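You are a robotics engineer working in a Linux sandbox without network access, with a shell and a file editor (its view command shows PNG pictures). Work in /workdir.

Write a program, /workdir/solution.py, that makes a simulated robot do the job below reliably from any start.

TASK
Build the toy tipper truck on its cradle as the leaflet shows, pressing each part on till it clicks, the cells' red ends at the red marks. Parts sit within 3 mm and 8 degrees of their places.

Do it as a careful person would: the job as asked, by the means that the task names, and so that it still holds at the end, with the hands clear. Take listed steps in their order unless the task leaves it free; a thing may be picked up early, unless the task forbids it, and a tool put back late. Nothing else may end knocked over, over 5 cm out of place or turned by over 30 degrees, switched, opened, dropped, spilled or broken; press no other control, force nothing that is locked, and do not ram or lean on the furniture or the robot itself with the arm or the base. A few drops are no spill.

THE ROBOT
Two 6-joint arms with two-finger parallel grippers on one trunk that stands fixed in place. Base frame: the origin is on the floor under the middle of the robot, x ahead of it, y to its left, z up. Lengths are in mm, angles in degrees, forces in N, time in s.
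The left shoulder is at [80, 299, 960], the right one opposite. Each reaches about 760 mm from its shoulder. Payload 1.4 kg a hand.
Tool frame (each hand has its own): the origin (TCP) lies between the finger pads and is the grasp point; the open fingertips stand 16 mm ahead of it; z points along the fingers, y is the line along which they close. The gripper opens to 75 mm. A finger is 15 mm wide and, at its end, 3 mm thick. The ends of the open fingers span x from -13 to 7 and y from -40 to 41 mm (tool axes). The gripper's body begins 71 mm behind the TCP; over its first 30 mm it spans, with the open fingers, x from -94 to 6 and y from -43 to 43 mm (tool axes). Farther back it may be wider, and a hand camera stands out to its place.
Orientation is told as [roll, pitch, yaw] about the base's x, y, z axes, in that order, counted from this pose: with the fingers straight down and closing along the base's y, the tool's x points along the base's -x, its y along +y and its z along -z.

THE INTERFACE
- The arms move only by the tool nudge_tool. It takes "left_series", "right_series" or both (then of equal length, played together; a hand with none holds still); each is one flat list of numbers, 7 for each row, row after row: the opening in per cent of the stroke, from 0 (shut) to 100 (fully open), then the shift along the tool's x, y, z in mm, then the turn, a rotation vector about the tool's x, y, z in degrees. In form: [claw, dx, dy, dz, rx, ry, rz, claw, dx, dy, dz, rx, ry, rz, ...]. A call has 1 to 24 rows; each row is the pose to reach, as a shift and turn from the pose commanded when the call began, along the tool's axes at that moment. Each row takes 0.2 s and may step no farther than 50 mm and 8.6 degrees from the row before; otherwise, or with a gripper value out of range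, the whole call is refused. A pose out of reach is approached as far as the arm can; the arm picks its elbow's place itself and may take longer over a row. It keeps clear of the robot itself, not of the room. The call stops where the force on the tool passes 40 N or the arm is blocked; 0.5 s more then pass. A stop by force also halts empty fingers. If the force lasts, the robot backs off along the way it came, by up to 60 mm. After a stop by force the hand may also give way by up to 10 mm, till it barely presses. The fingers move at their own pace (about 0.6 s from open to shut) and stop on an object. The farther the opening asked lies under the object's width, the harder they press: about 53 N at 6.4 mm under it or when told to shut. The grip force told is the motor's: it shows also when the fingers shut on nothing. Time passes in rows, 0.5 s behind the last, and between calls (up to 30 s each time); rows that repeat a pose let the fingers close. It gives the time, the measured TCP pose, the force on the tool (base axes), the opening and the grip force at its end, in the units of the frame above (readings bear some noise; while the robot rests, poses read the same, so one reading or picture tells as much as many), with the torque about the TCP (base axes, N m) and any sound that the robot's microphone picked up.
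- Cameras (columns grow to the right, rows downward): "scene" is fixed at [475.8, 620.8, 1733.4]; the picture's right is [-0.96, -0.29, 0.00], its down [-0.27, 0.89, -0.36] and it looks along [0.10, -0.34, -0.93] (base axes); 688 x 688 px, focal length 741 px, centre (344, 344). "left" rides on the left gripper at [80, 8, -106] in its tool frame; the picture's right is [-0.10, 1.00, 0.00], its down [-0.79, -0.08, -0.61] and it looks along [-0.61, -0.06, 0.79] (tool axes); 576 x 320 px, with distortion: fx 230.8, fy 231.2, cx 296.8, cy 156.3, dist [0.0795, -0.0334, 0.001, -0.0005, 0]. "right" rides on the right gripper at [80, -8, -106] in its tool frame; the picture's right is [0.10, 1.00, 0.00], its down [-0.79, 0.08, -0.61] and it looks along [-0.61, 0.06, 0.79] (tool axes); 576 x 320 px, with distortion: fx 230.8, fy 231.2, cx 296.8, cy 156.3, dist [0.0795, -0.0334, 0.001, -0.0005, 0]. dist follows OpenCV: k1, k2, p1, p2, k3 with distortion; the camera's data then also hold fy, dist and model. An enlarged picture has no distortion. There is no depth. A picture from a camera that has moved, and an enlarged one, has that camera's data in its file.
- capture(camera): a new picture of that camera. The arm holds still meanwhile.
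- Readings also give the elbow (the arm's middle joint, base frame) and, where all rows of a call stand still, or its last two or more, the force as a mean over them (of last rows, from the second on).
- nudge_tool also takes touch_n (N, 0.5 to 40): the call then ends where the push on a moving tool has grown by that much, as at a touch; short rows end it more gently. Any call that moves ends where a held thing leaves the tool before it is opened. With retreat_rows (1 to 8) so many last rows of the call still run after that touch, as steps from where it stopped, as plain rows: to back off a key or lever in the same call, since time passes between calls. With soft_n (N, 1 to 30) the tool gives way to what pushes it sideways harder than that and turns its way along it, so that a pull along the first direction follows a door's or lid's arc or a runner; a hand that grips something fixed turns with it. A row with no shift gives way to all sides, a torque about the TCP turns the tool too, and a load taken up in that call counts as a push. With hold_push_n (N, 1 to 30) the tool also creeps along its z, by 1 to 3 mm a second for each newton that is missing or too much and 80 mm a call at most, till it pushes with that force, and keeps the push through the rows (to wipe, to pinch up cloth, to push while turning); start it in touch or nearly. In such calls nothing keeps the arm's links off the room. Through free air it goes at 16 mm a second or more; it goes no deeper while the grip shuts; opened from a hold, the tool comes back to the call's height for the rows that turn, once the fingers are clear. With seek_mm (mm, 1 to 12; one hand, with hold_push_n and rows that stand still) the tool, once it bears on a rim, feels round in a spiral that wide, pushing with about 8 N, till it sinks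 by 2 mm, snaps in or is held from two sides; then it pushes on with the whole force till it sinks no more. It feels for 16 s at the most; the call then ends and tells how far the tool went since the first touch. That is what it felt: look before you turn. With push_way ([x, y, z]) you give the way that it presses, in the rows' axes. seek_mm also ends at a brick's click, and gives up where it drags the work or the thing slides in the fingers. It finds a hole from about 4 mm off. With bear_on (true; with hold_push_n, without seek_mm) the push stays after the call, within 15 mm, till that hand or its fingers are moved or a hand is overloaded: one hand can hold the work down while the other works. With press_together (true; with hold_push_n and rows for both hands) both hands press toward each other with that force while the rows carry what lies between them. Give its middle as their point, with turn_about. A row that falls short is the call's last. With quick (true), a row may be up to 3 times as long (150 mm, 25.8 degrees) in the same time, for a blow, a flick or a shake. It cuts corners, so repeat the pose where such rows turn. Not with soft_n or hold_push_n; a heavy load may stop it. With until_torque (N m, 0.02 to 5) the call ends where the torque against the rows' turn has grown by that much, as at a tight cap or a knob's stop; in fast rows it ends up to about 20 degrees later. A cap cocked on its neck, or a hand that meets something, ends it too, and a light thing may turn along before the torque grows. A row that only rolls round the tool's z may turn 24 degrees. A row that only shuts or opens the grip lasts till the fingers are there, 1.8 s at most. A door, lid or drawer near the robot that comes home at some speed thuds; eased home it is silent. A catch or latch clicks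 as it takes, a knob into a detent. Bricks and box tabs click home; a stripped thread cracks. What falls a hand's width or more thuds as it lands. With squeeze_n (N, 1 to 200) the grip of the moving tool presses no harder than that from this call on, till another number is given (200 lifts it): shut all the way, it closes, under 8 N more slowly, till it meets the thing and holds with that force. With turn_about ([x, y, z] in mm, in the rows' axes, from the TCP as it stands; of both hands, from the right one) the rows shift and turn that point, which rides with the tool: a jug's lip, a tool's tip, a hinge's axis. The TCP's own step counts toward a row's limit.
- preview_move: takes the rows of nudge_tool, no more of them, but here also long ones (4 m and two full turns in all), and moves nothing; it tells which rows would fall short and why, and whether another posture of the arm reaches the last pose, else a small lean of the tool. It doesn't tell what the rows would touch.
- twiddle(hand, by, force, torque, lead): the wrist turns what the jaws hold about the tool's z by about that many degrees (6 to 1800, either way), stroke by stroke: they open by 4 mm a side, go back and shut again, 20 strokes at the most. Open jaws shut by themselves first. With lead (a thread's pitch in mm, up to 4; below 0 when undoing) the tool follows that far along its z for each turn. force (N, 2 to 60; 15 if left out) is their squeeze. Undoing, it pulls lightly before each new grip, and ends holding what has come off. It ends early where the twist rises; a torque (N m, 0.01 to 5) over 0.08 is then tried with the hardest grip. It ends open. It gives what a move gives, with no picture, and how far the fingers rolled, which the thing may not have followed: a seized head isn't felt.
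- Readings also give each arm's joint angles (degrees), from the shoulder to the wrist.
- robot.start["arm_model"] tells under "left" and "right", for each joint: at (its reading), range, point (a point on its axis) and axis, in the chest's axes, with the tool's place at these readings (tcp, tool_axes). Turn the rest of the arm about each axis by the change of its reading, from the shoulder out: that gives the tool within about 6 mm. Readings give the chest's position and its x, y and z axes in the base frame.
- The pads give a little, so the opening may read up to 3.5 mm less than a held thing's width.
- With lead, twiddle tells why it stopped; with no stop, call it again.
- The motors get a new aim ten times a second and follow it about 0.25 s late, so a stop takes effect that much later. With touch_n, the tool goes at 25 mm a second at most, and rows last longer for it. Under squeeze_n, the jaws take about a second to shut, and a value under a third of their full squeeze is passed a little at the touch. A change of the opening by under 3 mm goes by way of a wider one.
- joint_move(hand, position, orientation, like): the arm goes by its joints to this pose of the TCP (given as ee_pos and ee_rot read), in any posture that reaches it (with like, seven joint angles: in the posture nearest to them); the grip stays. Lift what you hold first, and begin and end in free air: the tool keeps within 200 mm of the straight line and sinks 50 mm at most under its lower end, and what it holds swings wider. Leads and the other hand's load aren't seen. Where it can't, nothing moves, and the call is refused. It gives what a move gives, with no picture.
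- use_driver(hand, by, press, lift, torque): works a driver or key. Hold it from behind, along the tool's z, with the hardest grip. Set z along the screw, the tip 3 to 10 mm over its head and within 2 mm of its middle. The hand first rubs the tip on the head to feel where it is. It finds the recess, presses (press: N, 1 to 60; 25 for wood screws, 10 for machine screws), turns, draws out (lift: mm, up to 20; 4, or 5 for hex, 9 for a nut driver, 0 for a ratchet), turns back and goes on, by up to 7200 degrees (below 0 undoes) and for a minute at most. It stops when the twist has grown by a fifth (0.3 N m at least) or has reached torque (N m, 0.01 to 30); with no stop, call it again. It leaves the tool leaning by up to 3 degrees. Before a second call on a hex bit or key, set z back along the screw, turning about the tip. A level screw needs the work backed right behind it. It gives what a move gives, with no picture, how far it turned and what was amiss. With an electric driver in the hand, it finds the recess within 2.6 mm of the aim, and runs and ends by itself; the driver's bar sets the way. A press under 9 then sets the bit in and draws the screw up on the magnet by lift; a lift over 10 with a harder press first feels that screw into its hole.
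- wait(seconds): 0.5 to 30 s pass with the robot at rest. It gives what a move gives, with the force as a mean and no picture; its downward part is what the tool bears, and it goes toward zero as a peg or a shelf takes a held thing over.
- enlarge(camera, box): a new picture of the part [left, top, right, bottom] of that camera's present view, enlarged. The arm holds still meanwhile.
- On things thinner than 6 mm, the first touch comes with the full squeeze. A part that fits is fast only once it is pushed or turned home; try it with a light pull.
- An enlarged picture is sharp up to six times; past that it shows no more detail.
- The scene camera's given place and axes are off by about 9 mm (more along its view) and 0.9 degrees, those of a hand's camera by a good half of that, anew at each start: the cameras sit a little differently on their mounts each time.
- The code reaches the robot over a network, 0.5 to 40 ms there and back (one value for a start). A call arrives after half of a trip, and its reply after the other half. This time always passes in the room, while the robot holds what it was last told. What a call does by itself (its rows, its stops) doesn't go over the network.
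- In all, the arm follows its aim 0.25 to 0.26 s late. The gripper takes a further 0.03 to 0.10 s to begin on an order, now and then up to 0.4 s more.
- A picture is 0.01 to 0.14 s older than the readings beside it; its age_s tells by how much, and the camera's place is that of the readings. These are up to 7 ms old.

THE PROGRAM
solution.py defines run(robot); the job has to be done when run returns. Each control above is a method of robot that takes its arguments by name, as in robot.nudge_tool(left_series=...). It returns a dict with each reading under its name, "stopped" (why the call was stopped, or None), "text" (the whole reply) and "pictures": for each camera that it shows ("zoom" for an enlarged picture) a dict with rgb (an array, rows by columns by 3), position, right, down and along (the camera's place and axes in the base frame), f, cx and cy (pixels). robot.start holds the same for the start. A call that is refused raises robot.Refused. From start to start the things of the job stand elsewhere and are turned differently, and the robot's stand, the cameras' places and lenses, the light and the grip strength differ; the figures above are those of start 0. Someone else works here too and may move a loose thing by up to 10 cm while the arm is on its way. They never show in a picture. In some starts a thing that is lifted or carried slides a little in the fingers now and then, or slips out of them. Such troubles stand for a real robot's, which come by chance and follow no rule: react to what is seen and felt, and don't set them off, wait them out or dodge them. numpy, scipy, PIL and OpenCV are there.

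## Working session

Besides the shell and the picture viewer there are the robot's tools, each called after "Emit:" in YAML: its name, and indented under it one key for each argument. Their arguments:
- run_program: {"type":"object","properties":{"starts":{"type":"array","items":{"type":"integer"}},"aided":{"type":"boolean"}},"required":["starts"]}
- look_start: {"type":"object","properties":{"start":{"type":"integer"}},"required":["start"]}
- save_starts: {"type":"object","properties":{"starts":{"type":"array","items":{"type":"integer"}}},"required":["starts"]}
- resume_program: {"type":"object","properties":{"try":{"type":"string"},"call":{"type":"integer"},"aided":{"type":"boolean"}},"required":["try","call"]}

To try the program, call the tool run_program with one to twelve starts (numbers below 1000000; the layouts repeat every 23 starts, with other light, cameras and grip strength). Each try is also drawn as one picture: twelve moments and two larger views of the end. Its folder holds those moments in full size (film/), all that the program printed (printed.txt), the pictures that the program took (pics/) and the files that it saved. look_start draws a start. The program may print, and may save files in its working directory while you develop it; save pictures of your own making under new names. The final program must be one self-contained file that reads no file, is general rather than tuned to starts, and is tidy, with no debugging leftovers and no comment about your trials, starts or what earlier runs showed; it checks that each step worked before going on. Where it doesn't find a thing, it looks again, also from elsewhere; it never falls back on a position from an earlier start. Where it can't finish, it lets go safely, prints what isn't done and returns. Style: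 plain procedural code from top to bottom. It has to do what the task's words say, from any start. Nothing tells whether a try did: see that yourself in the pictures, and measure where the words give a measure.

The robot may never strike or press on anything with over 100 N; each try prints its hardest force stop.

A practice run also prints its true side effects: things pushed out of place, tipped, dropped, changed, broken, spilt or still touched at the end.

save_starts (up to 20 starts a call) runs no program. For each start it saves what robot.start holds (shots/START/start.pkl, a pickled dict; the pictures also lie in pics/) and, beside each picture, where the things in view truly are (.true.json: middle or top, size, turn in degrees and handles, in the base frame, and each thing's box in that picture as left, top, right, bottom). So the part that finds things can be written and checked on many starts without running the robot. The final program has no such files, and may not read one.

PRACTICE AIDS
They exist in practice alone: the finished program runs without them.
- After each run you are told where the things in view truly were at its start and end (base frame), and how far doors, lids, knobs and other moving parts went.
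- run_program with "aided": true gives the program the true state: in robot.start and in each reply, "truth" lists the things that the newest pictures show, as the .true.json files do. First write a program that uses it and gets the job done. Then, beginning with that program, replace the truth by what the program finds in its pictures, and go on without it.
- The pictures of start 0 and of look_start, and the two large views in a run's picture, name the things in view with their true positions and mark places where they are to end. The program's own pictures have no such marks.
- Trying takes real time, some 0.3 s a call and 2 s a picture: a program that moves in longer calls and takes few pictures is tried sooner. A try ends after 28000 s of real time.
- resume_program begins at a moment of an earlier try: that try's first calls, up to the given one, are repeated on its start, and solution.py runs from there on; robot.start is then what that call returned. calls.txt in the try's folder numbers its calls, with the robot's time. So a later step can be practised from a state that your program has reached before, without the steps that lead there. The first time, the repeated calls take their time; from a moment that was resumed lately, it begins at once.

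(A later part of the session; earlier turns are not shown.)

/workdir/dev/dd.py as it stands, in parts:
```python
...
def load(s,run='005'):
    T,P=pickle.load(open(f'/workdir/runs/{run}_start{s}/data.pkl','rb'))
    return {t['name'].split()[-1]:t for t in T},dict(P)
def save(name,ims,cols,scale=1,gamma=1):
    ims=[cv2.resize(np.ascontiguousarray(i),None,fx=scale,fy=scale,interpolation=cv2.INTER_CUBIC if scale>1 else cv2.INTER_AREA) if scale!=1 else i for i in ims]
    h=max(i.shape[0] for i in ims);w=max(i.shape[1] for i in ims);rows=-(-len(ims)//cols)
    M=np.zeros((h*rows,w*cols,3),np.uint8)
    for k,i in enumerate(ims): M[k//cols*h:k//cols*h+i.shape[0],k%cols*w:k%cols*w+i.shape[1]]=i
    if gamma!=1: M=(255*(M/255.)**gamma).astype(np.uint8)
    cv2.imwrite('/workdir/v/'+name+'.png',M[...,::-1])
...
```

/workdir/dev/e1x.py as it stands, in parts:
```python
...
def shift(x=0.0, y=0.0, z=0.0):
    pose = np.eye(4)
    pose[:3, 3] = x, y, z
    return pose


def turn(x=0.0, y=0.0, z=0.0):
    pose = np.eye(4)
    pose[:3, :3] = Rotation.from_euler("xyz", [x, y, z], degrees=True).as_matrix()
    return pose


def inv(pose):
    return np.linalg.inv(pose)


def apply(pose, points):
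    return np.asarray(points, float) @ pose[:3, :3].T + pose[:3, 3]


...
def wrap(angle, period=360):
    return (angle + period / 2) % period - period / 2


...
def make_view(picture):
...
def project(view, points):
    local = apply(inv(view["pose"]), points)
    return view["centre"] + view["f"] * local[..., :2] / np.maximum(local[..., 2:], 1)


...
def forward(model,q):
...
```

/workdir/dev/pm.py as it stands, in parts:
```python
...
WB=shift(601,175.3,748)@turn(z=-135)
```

```bash
cd /workdir && cat runs/009_start0/printed.txt | cut -c1-150; ls runs/009_start0/pics runs/009_start0/film
```

```text
70 115 [-126.29    2.69  123.3 ] [-8.38 -9.87 87.67] [0.3, -0.4, 0.8] [0.02, -0.02, -0.02] None
70 108 [-126.29    3.11  117.1 ] [-8.42 -9.18 81.25] [0.5, 0.6, 1.3] [-0.01, 0.03, -0.04] None
70 101 [-125.79    2.33  108.7 ] [ -7.8  -10.19  73.32] [-1.8, 0.9, 0.3] [-0.06, 0.01, 0.0] None
70 94 [-126.22    3.04  103.1 ] [-8.35 -9.28 67.26] [0.2, -0.2, 0.4] [-0.01, 0.05, 0.0] None
70 87 [-126.5     3.46   96.3 ] [-8.63 -8.83 60.45] [0.0, -0.3, 0.0] [0.01, 0.01, -0.02] None
70 80 [-126.5    4.6   93.8] [-8.71 -7.71 57.68] [-1.6, 0.7, 3.6] [-0.23, 0.3, -0.1] None
70 73 [-127.14    4.95   94.  ] [-9.52 -7.77 57.47] [-3.1, -0.1, 5.6] [-0.38, 0.49, -0.1] None
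70 66 [-127.56    7.07   95.  ] [-10.27  -6.11  57.61] [-1.3, 0.8, 4.1] [-0.31, 0.47, -0.24] None
55 115 [-126.57   -0.99  108.  ] [ -3.39 -13.27 105.45] [2.1, -0.2, -0.7] [0.02, 0.01, 0.02] None
55 108 [-126.01    0.28  103.8 ] [ -2.85 -12.09 100.78] [4.4, -0.5, 0.2] [-0.01, 0.05, -0.01] None
55 101 [-127.07   -0.07  100.  ] [ -3.9  -12.27  96.72] [3.3, -1.5, 0.1] [-0.02, 0.01, -0.03] None
55 94 [-127.07   -0.07   94.3 ] [ -3.9  -12.23  90.79] [1.0, -0.9, 0.4] [0.0, 0.04, 0.0] None
55 87 [-127.7     0.85   92.6 ] [ -4.57 -11.44  88.56] [0.2, -0.7, 1.1] [0.04, 0.02, 0.03] None
55 80 [-128.2     1.77   90.5 ] [ -5.08 -10.49  85.95] [0.7, 0.3, -0.1] [0.01, 0.02, 0.02] None
55 73 [-128.06    1.77   83.7 ] [ -4.93 -10.49  79.15] [-1.2, -0.1, 0.3] [0.04, 0.03, -0.02] None
55 66 [-128.27    2.12   76.7 ] [-5.13 -9.96 72.16] [0.1, 0.0, 0.7] [0.01, 0.02, -0.01] None
55 59 [-128.2     2.33   68.9 ] [-5.06 -9.79 64.38] [-0.7, 0.0, 1.0] [-0.04, -0.03, -0.01] None
55 52 [-128.76    2.19   62.  ] [ -5.64 -10.1   57.46] [1.9, -0.7, -0.7] [0.02, 0.0, 0.01] None
55 45 [-128.13    2.97   55.8 ] [-5.01 -9.24 51.02] [1.1, -1.1, 0.8] [0.04, 0.0, -0.03] None
55 38 [-128.34    2.62   53.6 ] [-5.24 -9.9  49.06] [-0.2, -0.3, 3.0] [-0.4, 0.45, -0.08] None
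55 31 [-127.77    5.02   53.4 ] [-4.8  -8.7  49.05] [1.6, -0.1, 3.8] [-0.51, 0.54, -0.15] None
runs/009_start0/film:
00_0s.png
01_6s.png
02_6s.png
03_12s.png
04_12s.png
05_18s.png
06_18s.png
07_23s.png
08_23s.png
09_28s.png
10_28s.png
11_30s.png

runs/009_start0/pics:
000_left.json
000_left.png
000_right.json
000_right.png
000_scene.json
000_scene.png
016_zoom.json
016_zoom.png
037_zoom.json
037_zoom.png
```

```bash
cd /workdir && python3 mont.py v/a.png 2 1 runs/009_start0/pics/016_zoom.png runs/009_start0/pics/037_zoom.png runs/009_start0/film/05_18s.png runs/009_start0/film/09_28s.png; cat mont.py | head -5
```

```text
import sys
from PIL import Image
def mont(files,out,cols,scale=1.0):
    ims=[Image.open(f).convert('RGB') for f in files]
    ims=[i.resize((int(i.width*scale),int(i.height*scale)),Image.LANCZOS) for i in ims]
```

View /workdir/v/a.png

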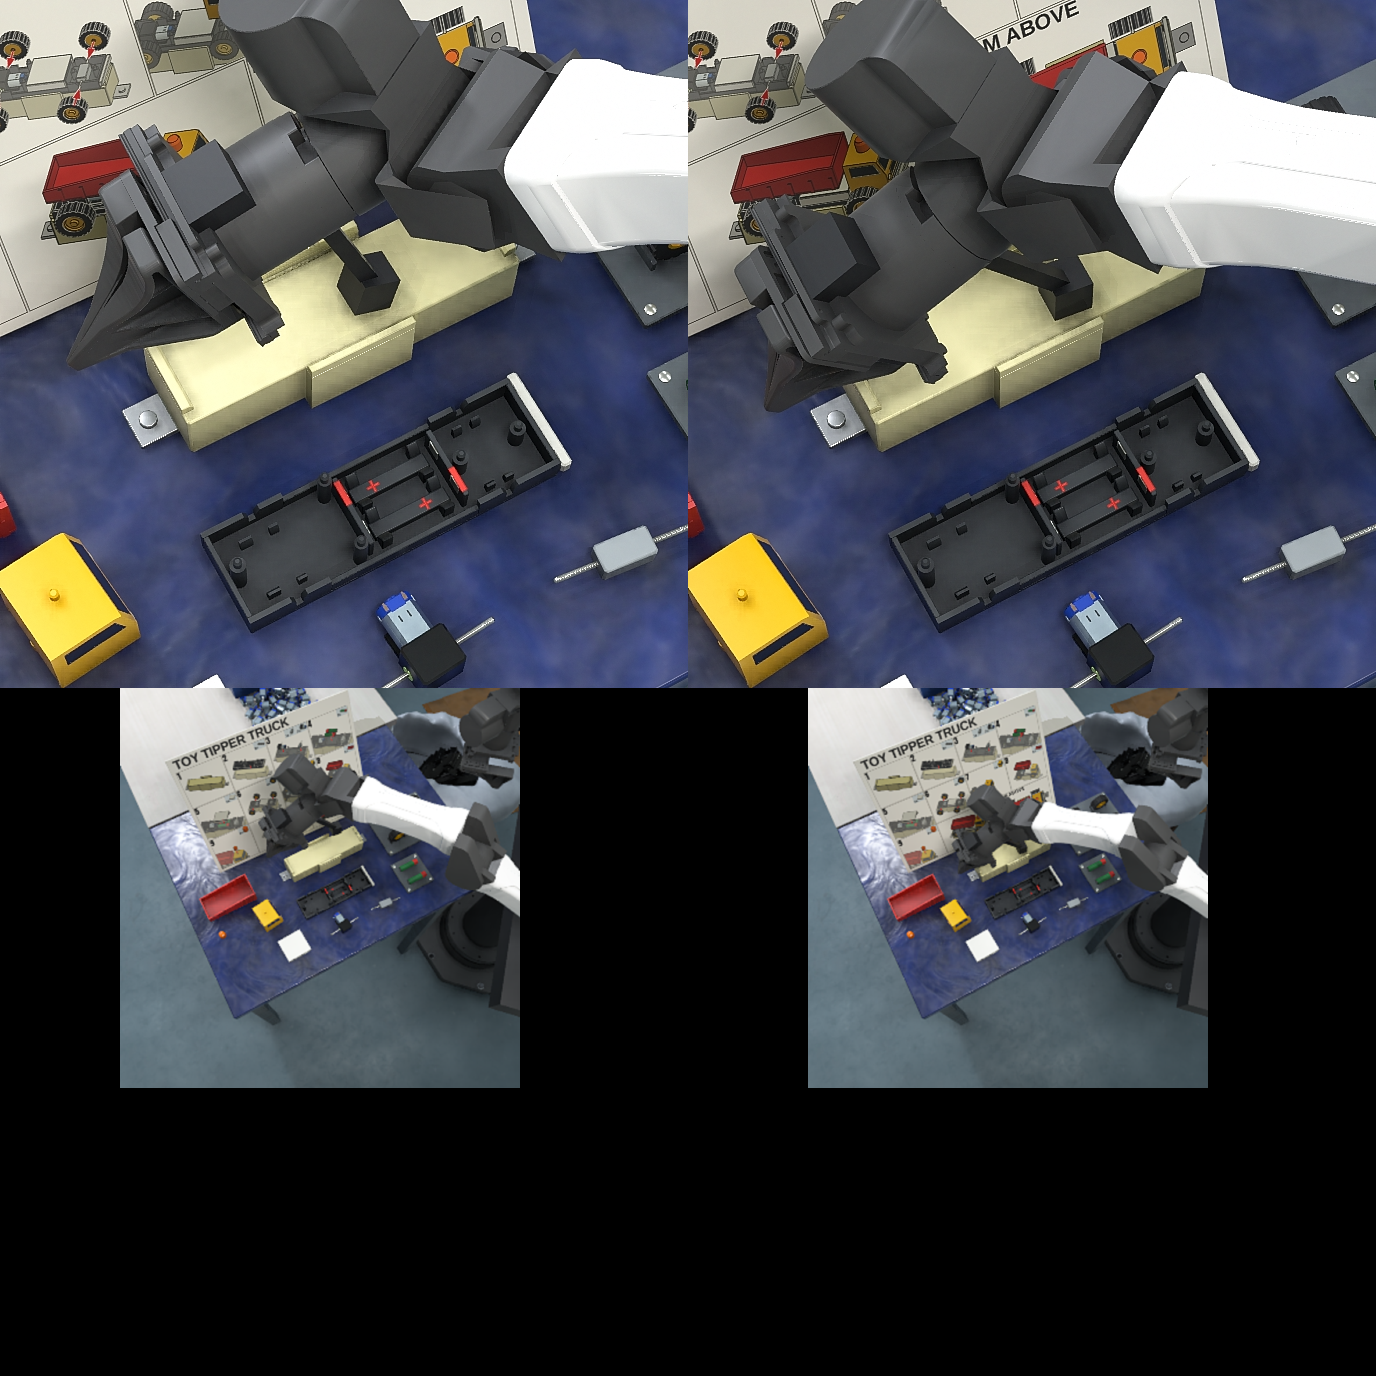

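```bash
cd /workdir/dev && cat > r1.py <<'E'
from e1x import *
import json,glob
np.set_printoptions(suppress=True,precision=0,linewidth=250)
log,m=pickle.load(open('../runs/007_start0/data.pkl','rb'));WB=shift(601,175.8,748)@turn(z=-135)
L={}
for s in range(12):
    T=json.load(open(glob.glob(f'../shots/{s}/**/*scene.true.json',recursive=True)[0]))
    if s==0:print(type(T),T[0] if isinstance(T,list) else T.keys())
    T=T if isinstance(T,list) else T['things']
    L[s]={t['name'].split()[-1]:np.r_[apply(inv(WB),t['centre'])[:2],wrap(t['yaw']+135),np.hypot(t['centre'][0]-60,t['centre'][1]-300)] for t in T}
    print(s,*[f"{n} {L[s].get(n)}" for n in('chassis','gearbox','axle','cover','cab','bed','beacon','leaflet')])
pickle.dump(L,open('lay.pkl','wb'))
E
python3 r1.py
```

```text
<class 'dict'> dict_keys(['time_s', 'things'])
0 chassis [ -23. -101.    0.  487.] gearbox [ -46. -172.   95.  453.] axle [  71. -181.   84.  366.] cover [-170. -171.    2.  553.] cab [-192.  -79.    7.  625.] bed [-257.    5.    0.  728.] beacon [-306.  -67.   -1.  723.] leaflet None
1 chassis [  5. -96.   2. 474.] gearbox [ -50. -187.   82.  446.] axle [  83. -172.   98.  366.] cover [-134. -197.    9.  508.] cab [-197.  -80.    0.  628.] bed [-212.    6.    2.  695.] beacon [-285.  -60.  -35.  710.] leaflet None
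2 chassis [ 11. -92.  -3. 473.] gearbox [ -38. -198.  101.  430.] axle [  78. -166.   87.  373.] cover [-186. -158.   -2.  573.] cab [-185.  -69.    2.  625.] bed [-233.   22.    0.  721.] beacon [-248. -128.  -26.  642.] leaflet None
3 chassis [ 18. -78.   8. 480.] gearbox [ -28. -168.   91.  442.] axle [  58. -180.   91.  375.] cover [-138. -159.    0.  533.] cab [-165.  -79.    5.  604.] bed [-236.    8.   -2.  714.] beacon [-241.  -76.   19.  666.] leaflet None
4 chassis [ 12. -80.  -1. 482.] gearbox [ -57. -189.   78.  451.] axle [  80. -213.   82.  335.] cover [-170. -194.  -13.  541.] cab [-136.  -84.    2.  579.] bed [-196.   16.  -10.  691.] beacon [-194.  -72.   30.  630.] leaflet None
5 chassis [ 12. -90.   6. 474.] gearbox [ -75. -200.   91.  458.] axle [  51. -193.  102.  369.] cover [-177. -136.   -3.  578.] cab [-163.  -59.  -12.  616.] bed [-199.   26.    1.  700.] beacon [-284.  -76.  -36.  700.] leaflet None
6 chassis [  3. -98.   4. 473.] gearbox [ -78. -204.   90.  458.] axle [  25. -172.   82.  402.] cover [-192. -165.    1.  574.] cab [-197.  -79.    0.  628.] bed [-253.    9.   -4.  728.] beacon [-301.  -97.   30.  703.] leaflet None
7 chassis [  1. -91.  11. 480.] gearbox [ -70. -190.   91.  460.] axle [  92. -205.   78.  334.] cover [-182. -180.  -24.  558.] cab [-207.  -78.   -7.  637.] bed [-196.    8.    1.  685.] beacon [-294.  -97.  -22.  697.] leaflet None
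8 chassis [  -4. -101.    5.  475.] gearbox [ -73. -200.   78.  456.] axle [  43. -188.   74.  379.] cover [-209. -152.  -10.  596.] cab [-202.  -71.    2.  638.] bed [-248.    7.   -2.  722.] beacon [-257.  -86.   -9.  672.] leaflet None
9 chassis [ 19. -86.  -2. 473.] gearbox [ -78. -168.   82.  480.] axle [  31. -160.   71.  407.] cover [-166. -188.   20.  541.] cab [-197.  -73.   -1.  633.] bed [-246.   25.   13.  734.] beacon [-293. -113.   10.  688.] leaflet None
10 chassis [-14. -91.   1. 490.] gearbox [ -35. -188.  100.  434.] axle [  76. -191.   75.  355.] cover [-212. -171.   -5.  588.] cab [-185.  -82.   -3.  617.] bed [-209.   14.   -6.  699.] beacon [-271.  -77.   28.  689.] leaflet None
11 chassis [-21. -81.  -2. 502.] gearbox [ -78. -180.   67.  473.] axle [  37. -174.   73.  393.] cover [-193. -145.   25.  586.] cab [-182.  -62.    8.  628.] bed [-212.   17.    3.  703.] beacon [-298.  -76.   -4.  712.] leaflet None
```

Emit:
save_starts:
  starts: [23,24,25,26,27,28,29,30,31,32,33,34,46,47,48,49,50,51,52,53]

```text
shots/23: start.pkl, pics/000_scene.true.json, pics/000_right.true.json, pics/000_left.true.json
shots/24: start.pkl, pics/000_scene.true.json, pics/000_right.true.json, pics/000_left.true.json
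shots/25: start.pkl, pics/000_scene.true.json, pics/000_right.true.json, pics/000_left.true.json
shots/26: start.pkl, pics/000_scene.true.json, pics/000_right.true.json, pics/000_left.true.json
shots/27: start.pkl, pics/000_scene.true.json, pics/000_right.true.json, pics/000_left.true.json
shots/28: start.pkl, pics/000_scene.true.json, pics/000_right.true.json, pics/000_left.true.json
shots/29: start.pkl, pics/000_scene.true.json, pics/000_right.true.json, pics/000_left.true.json
shots/30: start.pkl, pics/000_scene.true.json, pics/000_right.true.json, pics/000_left.true.json
shots/31: start.pkl, pics/000_scene.true.json, pics/000_right.true.json, pics/000_left.true.json
shots/32: start.pkl, pics/000_scene.true.json, pics/000_right.true.json, pics/000_left.true.json
shots/33: start.pkl, pics/000_scene.true.json, pics/000_right.true.json, pics/000_left.true.json
shots/34: start.pkl, pics/000_scene.true.json, pics/000_right.true.json, pics/000_left.true.json
shots/46: start.pkl, pics/000_scene.true.json, pics/000_right.true.json, pics/000_left.true.json
shots/47: start.pkl, pics/000_scene.true.json, pics/000_right.true.json, pics/000_left.true.json
shots/48: start.pkl, pics/000_scene.true.json, pics/000_right.true.json, pics/000_left.true.json
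shots/49: start.pkl, pics/000_scene.true.json, pics/000_right.true.json, pics/000_left.true.json
shots/50: start.pkl, pics/000_scene.true.json, pics/000_right.true.json, pics/000_left.true.json
shots/51: start.pkl, pics/000_scene.true.json, pics/000_right.true.json, pics/000_left.true.json
shots/52: start.pkl, pics/000_scene.true.json, pics/000_right.true.json, pics/000_left.true.json
shots/53: start.pkl, pics/000_scene.true.json, pics/000_right.true.json, pics/000_left.true.json
```

```bash
cd /workdir/dev && python3 - <<'E'
from e1x import *
np.set_printoptions(suppress=True,precision=2,linewidth=250)
log,m=pickle.load(open('../runs/007_start0/data.pkl','rb'));A=[]
for l in log:
    if l[0]=='press':
        r=l[3];T,J=forward(m,l[2]);tau=np.degrees(J[:3].T)@r['left_wrist_force']/1000+J[3:].T@r['left_wrist_torque'];print(tau,l[2]-l[1]);A.append(np.r_[tau,l[2]-l[1]])
A=np.array(A)[3:];print([np.polyfit(np.radians(A[:,6+j]),A[:,j],1) for j in range(6)])
E
python3 - <<'E'
from dd import *
from pm import *
import glob
ims=[]
for s in [23,24,25,26,27,28,29,30,31,32,33,34,46,47,48,49,50,51,52,53]:
    st=pickle.load(open(f'../shots/{s}/start.pkl','rb'));p=st['pictures']['scene'];v=make_view(p)
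    X,Y=np.meshgrid(np.arange(-380,340,1.8),np.arange(120,-280,-1.8));px=project(v,apply(WB,np.dstack([X,Y,0*X+10]))).astype('f4')
    ims.append(cv2.remap(p['rgb'],px[...,0],px[...,1],cv2.INTER_LINEAR))
save('a',ims,4)
E
```

```text
[-0.01  0.01  0.01  0.01 -0.01  0.01] [ 0.11 -1.16  0.14 -0.18  0.09  0.04]
[-0.42 -0.31 -0.03  0.13  0.13 -0.04] [ 0.08 -1.35  0.43 -0.15  0.03 -0.08]
[ 0.3  -1.2  -0.54  0.05  0.06 -0.02] [ 0.07 -1.25  0.06  0.22  0.08 -0.03]
[ 0.47 -2.22 -0.87  0.23  0.08 -0.06] [ 0.09 -1.48 -0.59  1.15  0.11 -0.08]
[ 0.82 -3.55 -1.69  0.03  0.1   0.01] [ 0.08 -1.9  -0.86  1.77  0.06 -0.37]
[ 0.93 -4.06 -1.6   0.39  0.13 -0.1 ] [ 0.22 -2.49 -0.67  1.98  0.55 -0.44]
[ 0.56 -4.16 -1.78  0.24  0.28 -0.11] [ 0.31 -2.94 -0.85  2.58  0.77 -0.46]
[ 1.22 -5.41 -2.66 -0.07  0.18 -0.03] [ 0.38 -3.39 -1.03  3.14  0.97 -0.69]
[ 0.79 -5.29 -1.79  0.83  0.41 -0.17] [ 0.43 -4.22 -1.57  4.52  1.1  -0.72]
[ 1.4  -6.21 -2.11  0.95  0.36 -0.17] [ 0.59 -5.25 -1.65  5.54  1.52 -0.96]
[ 1.67 -8.16 -2.77  1.26  0.51 -0.25] [ 0.89 -6.07 -2.    6.74  2.37 -1.1 ]
[array([74.46,  0.5 ]), array([62.13, -1.12]), array([46.7 , -0.97]), array([12.01, -0.24]), array([10.94,  0.08]), array([10.63,  0.  ])]
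```

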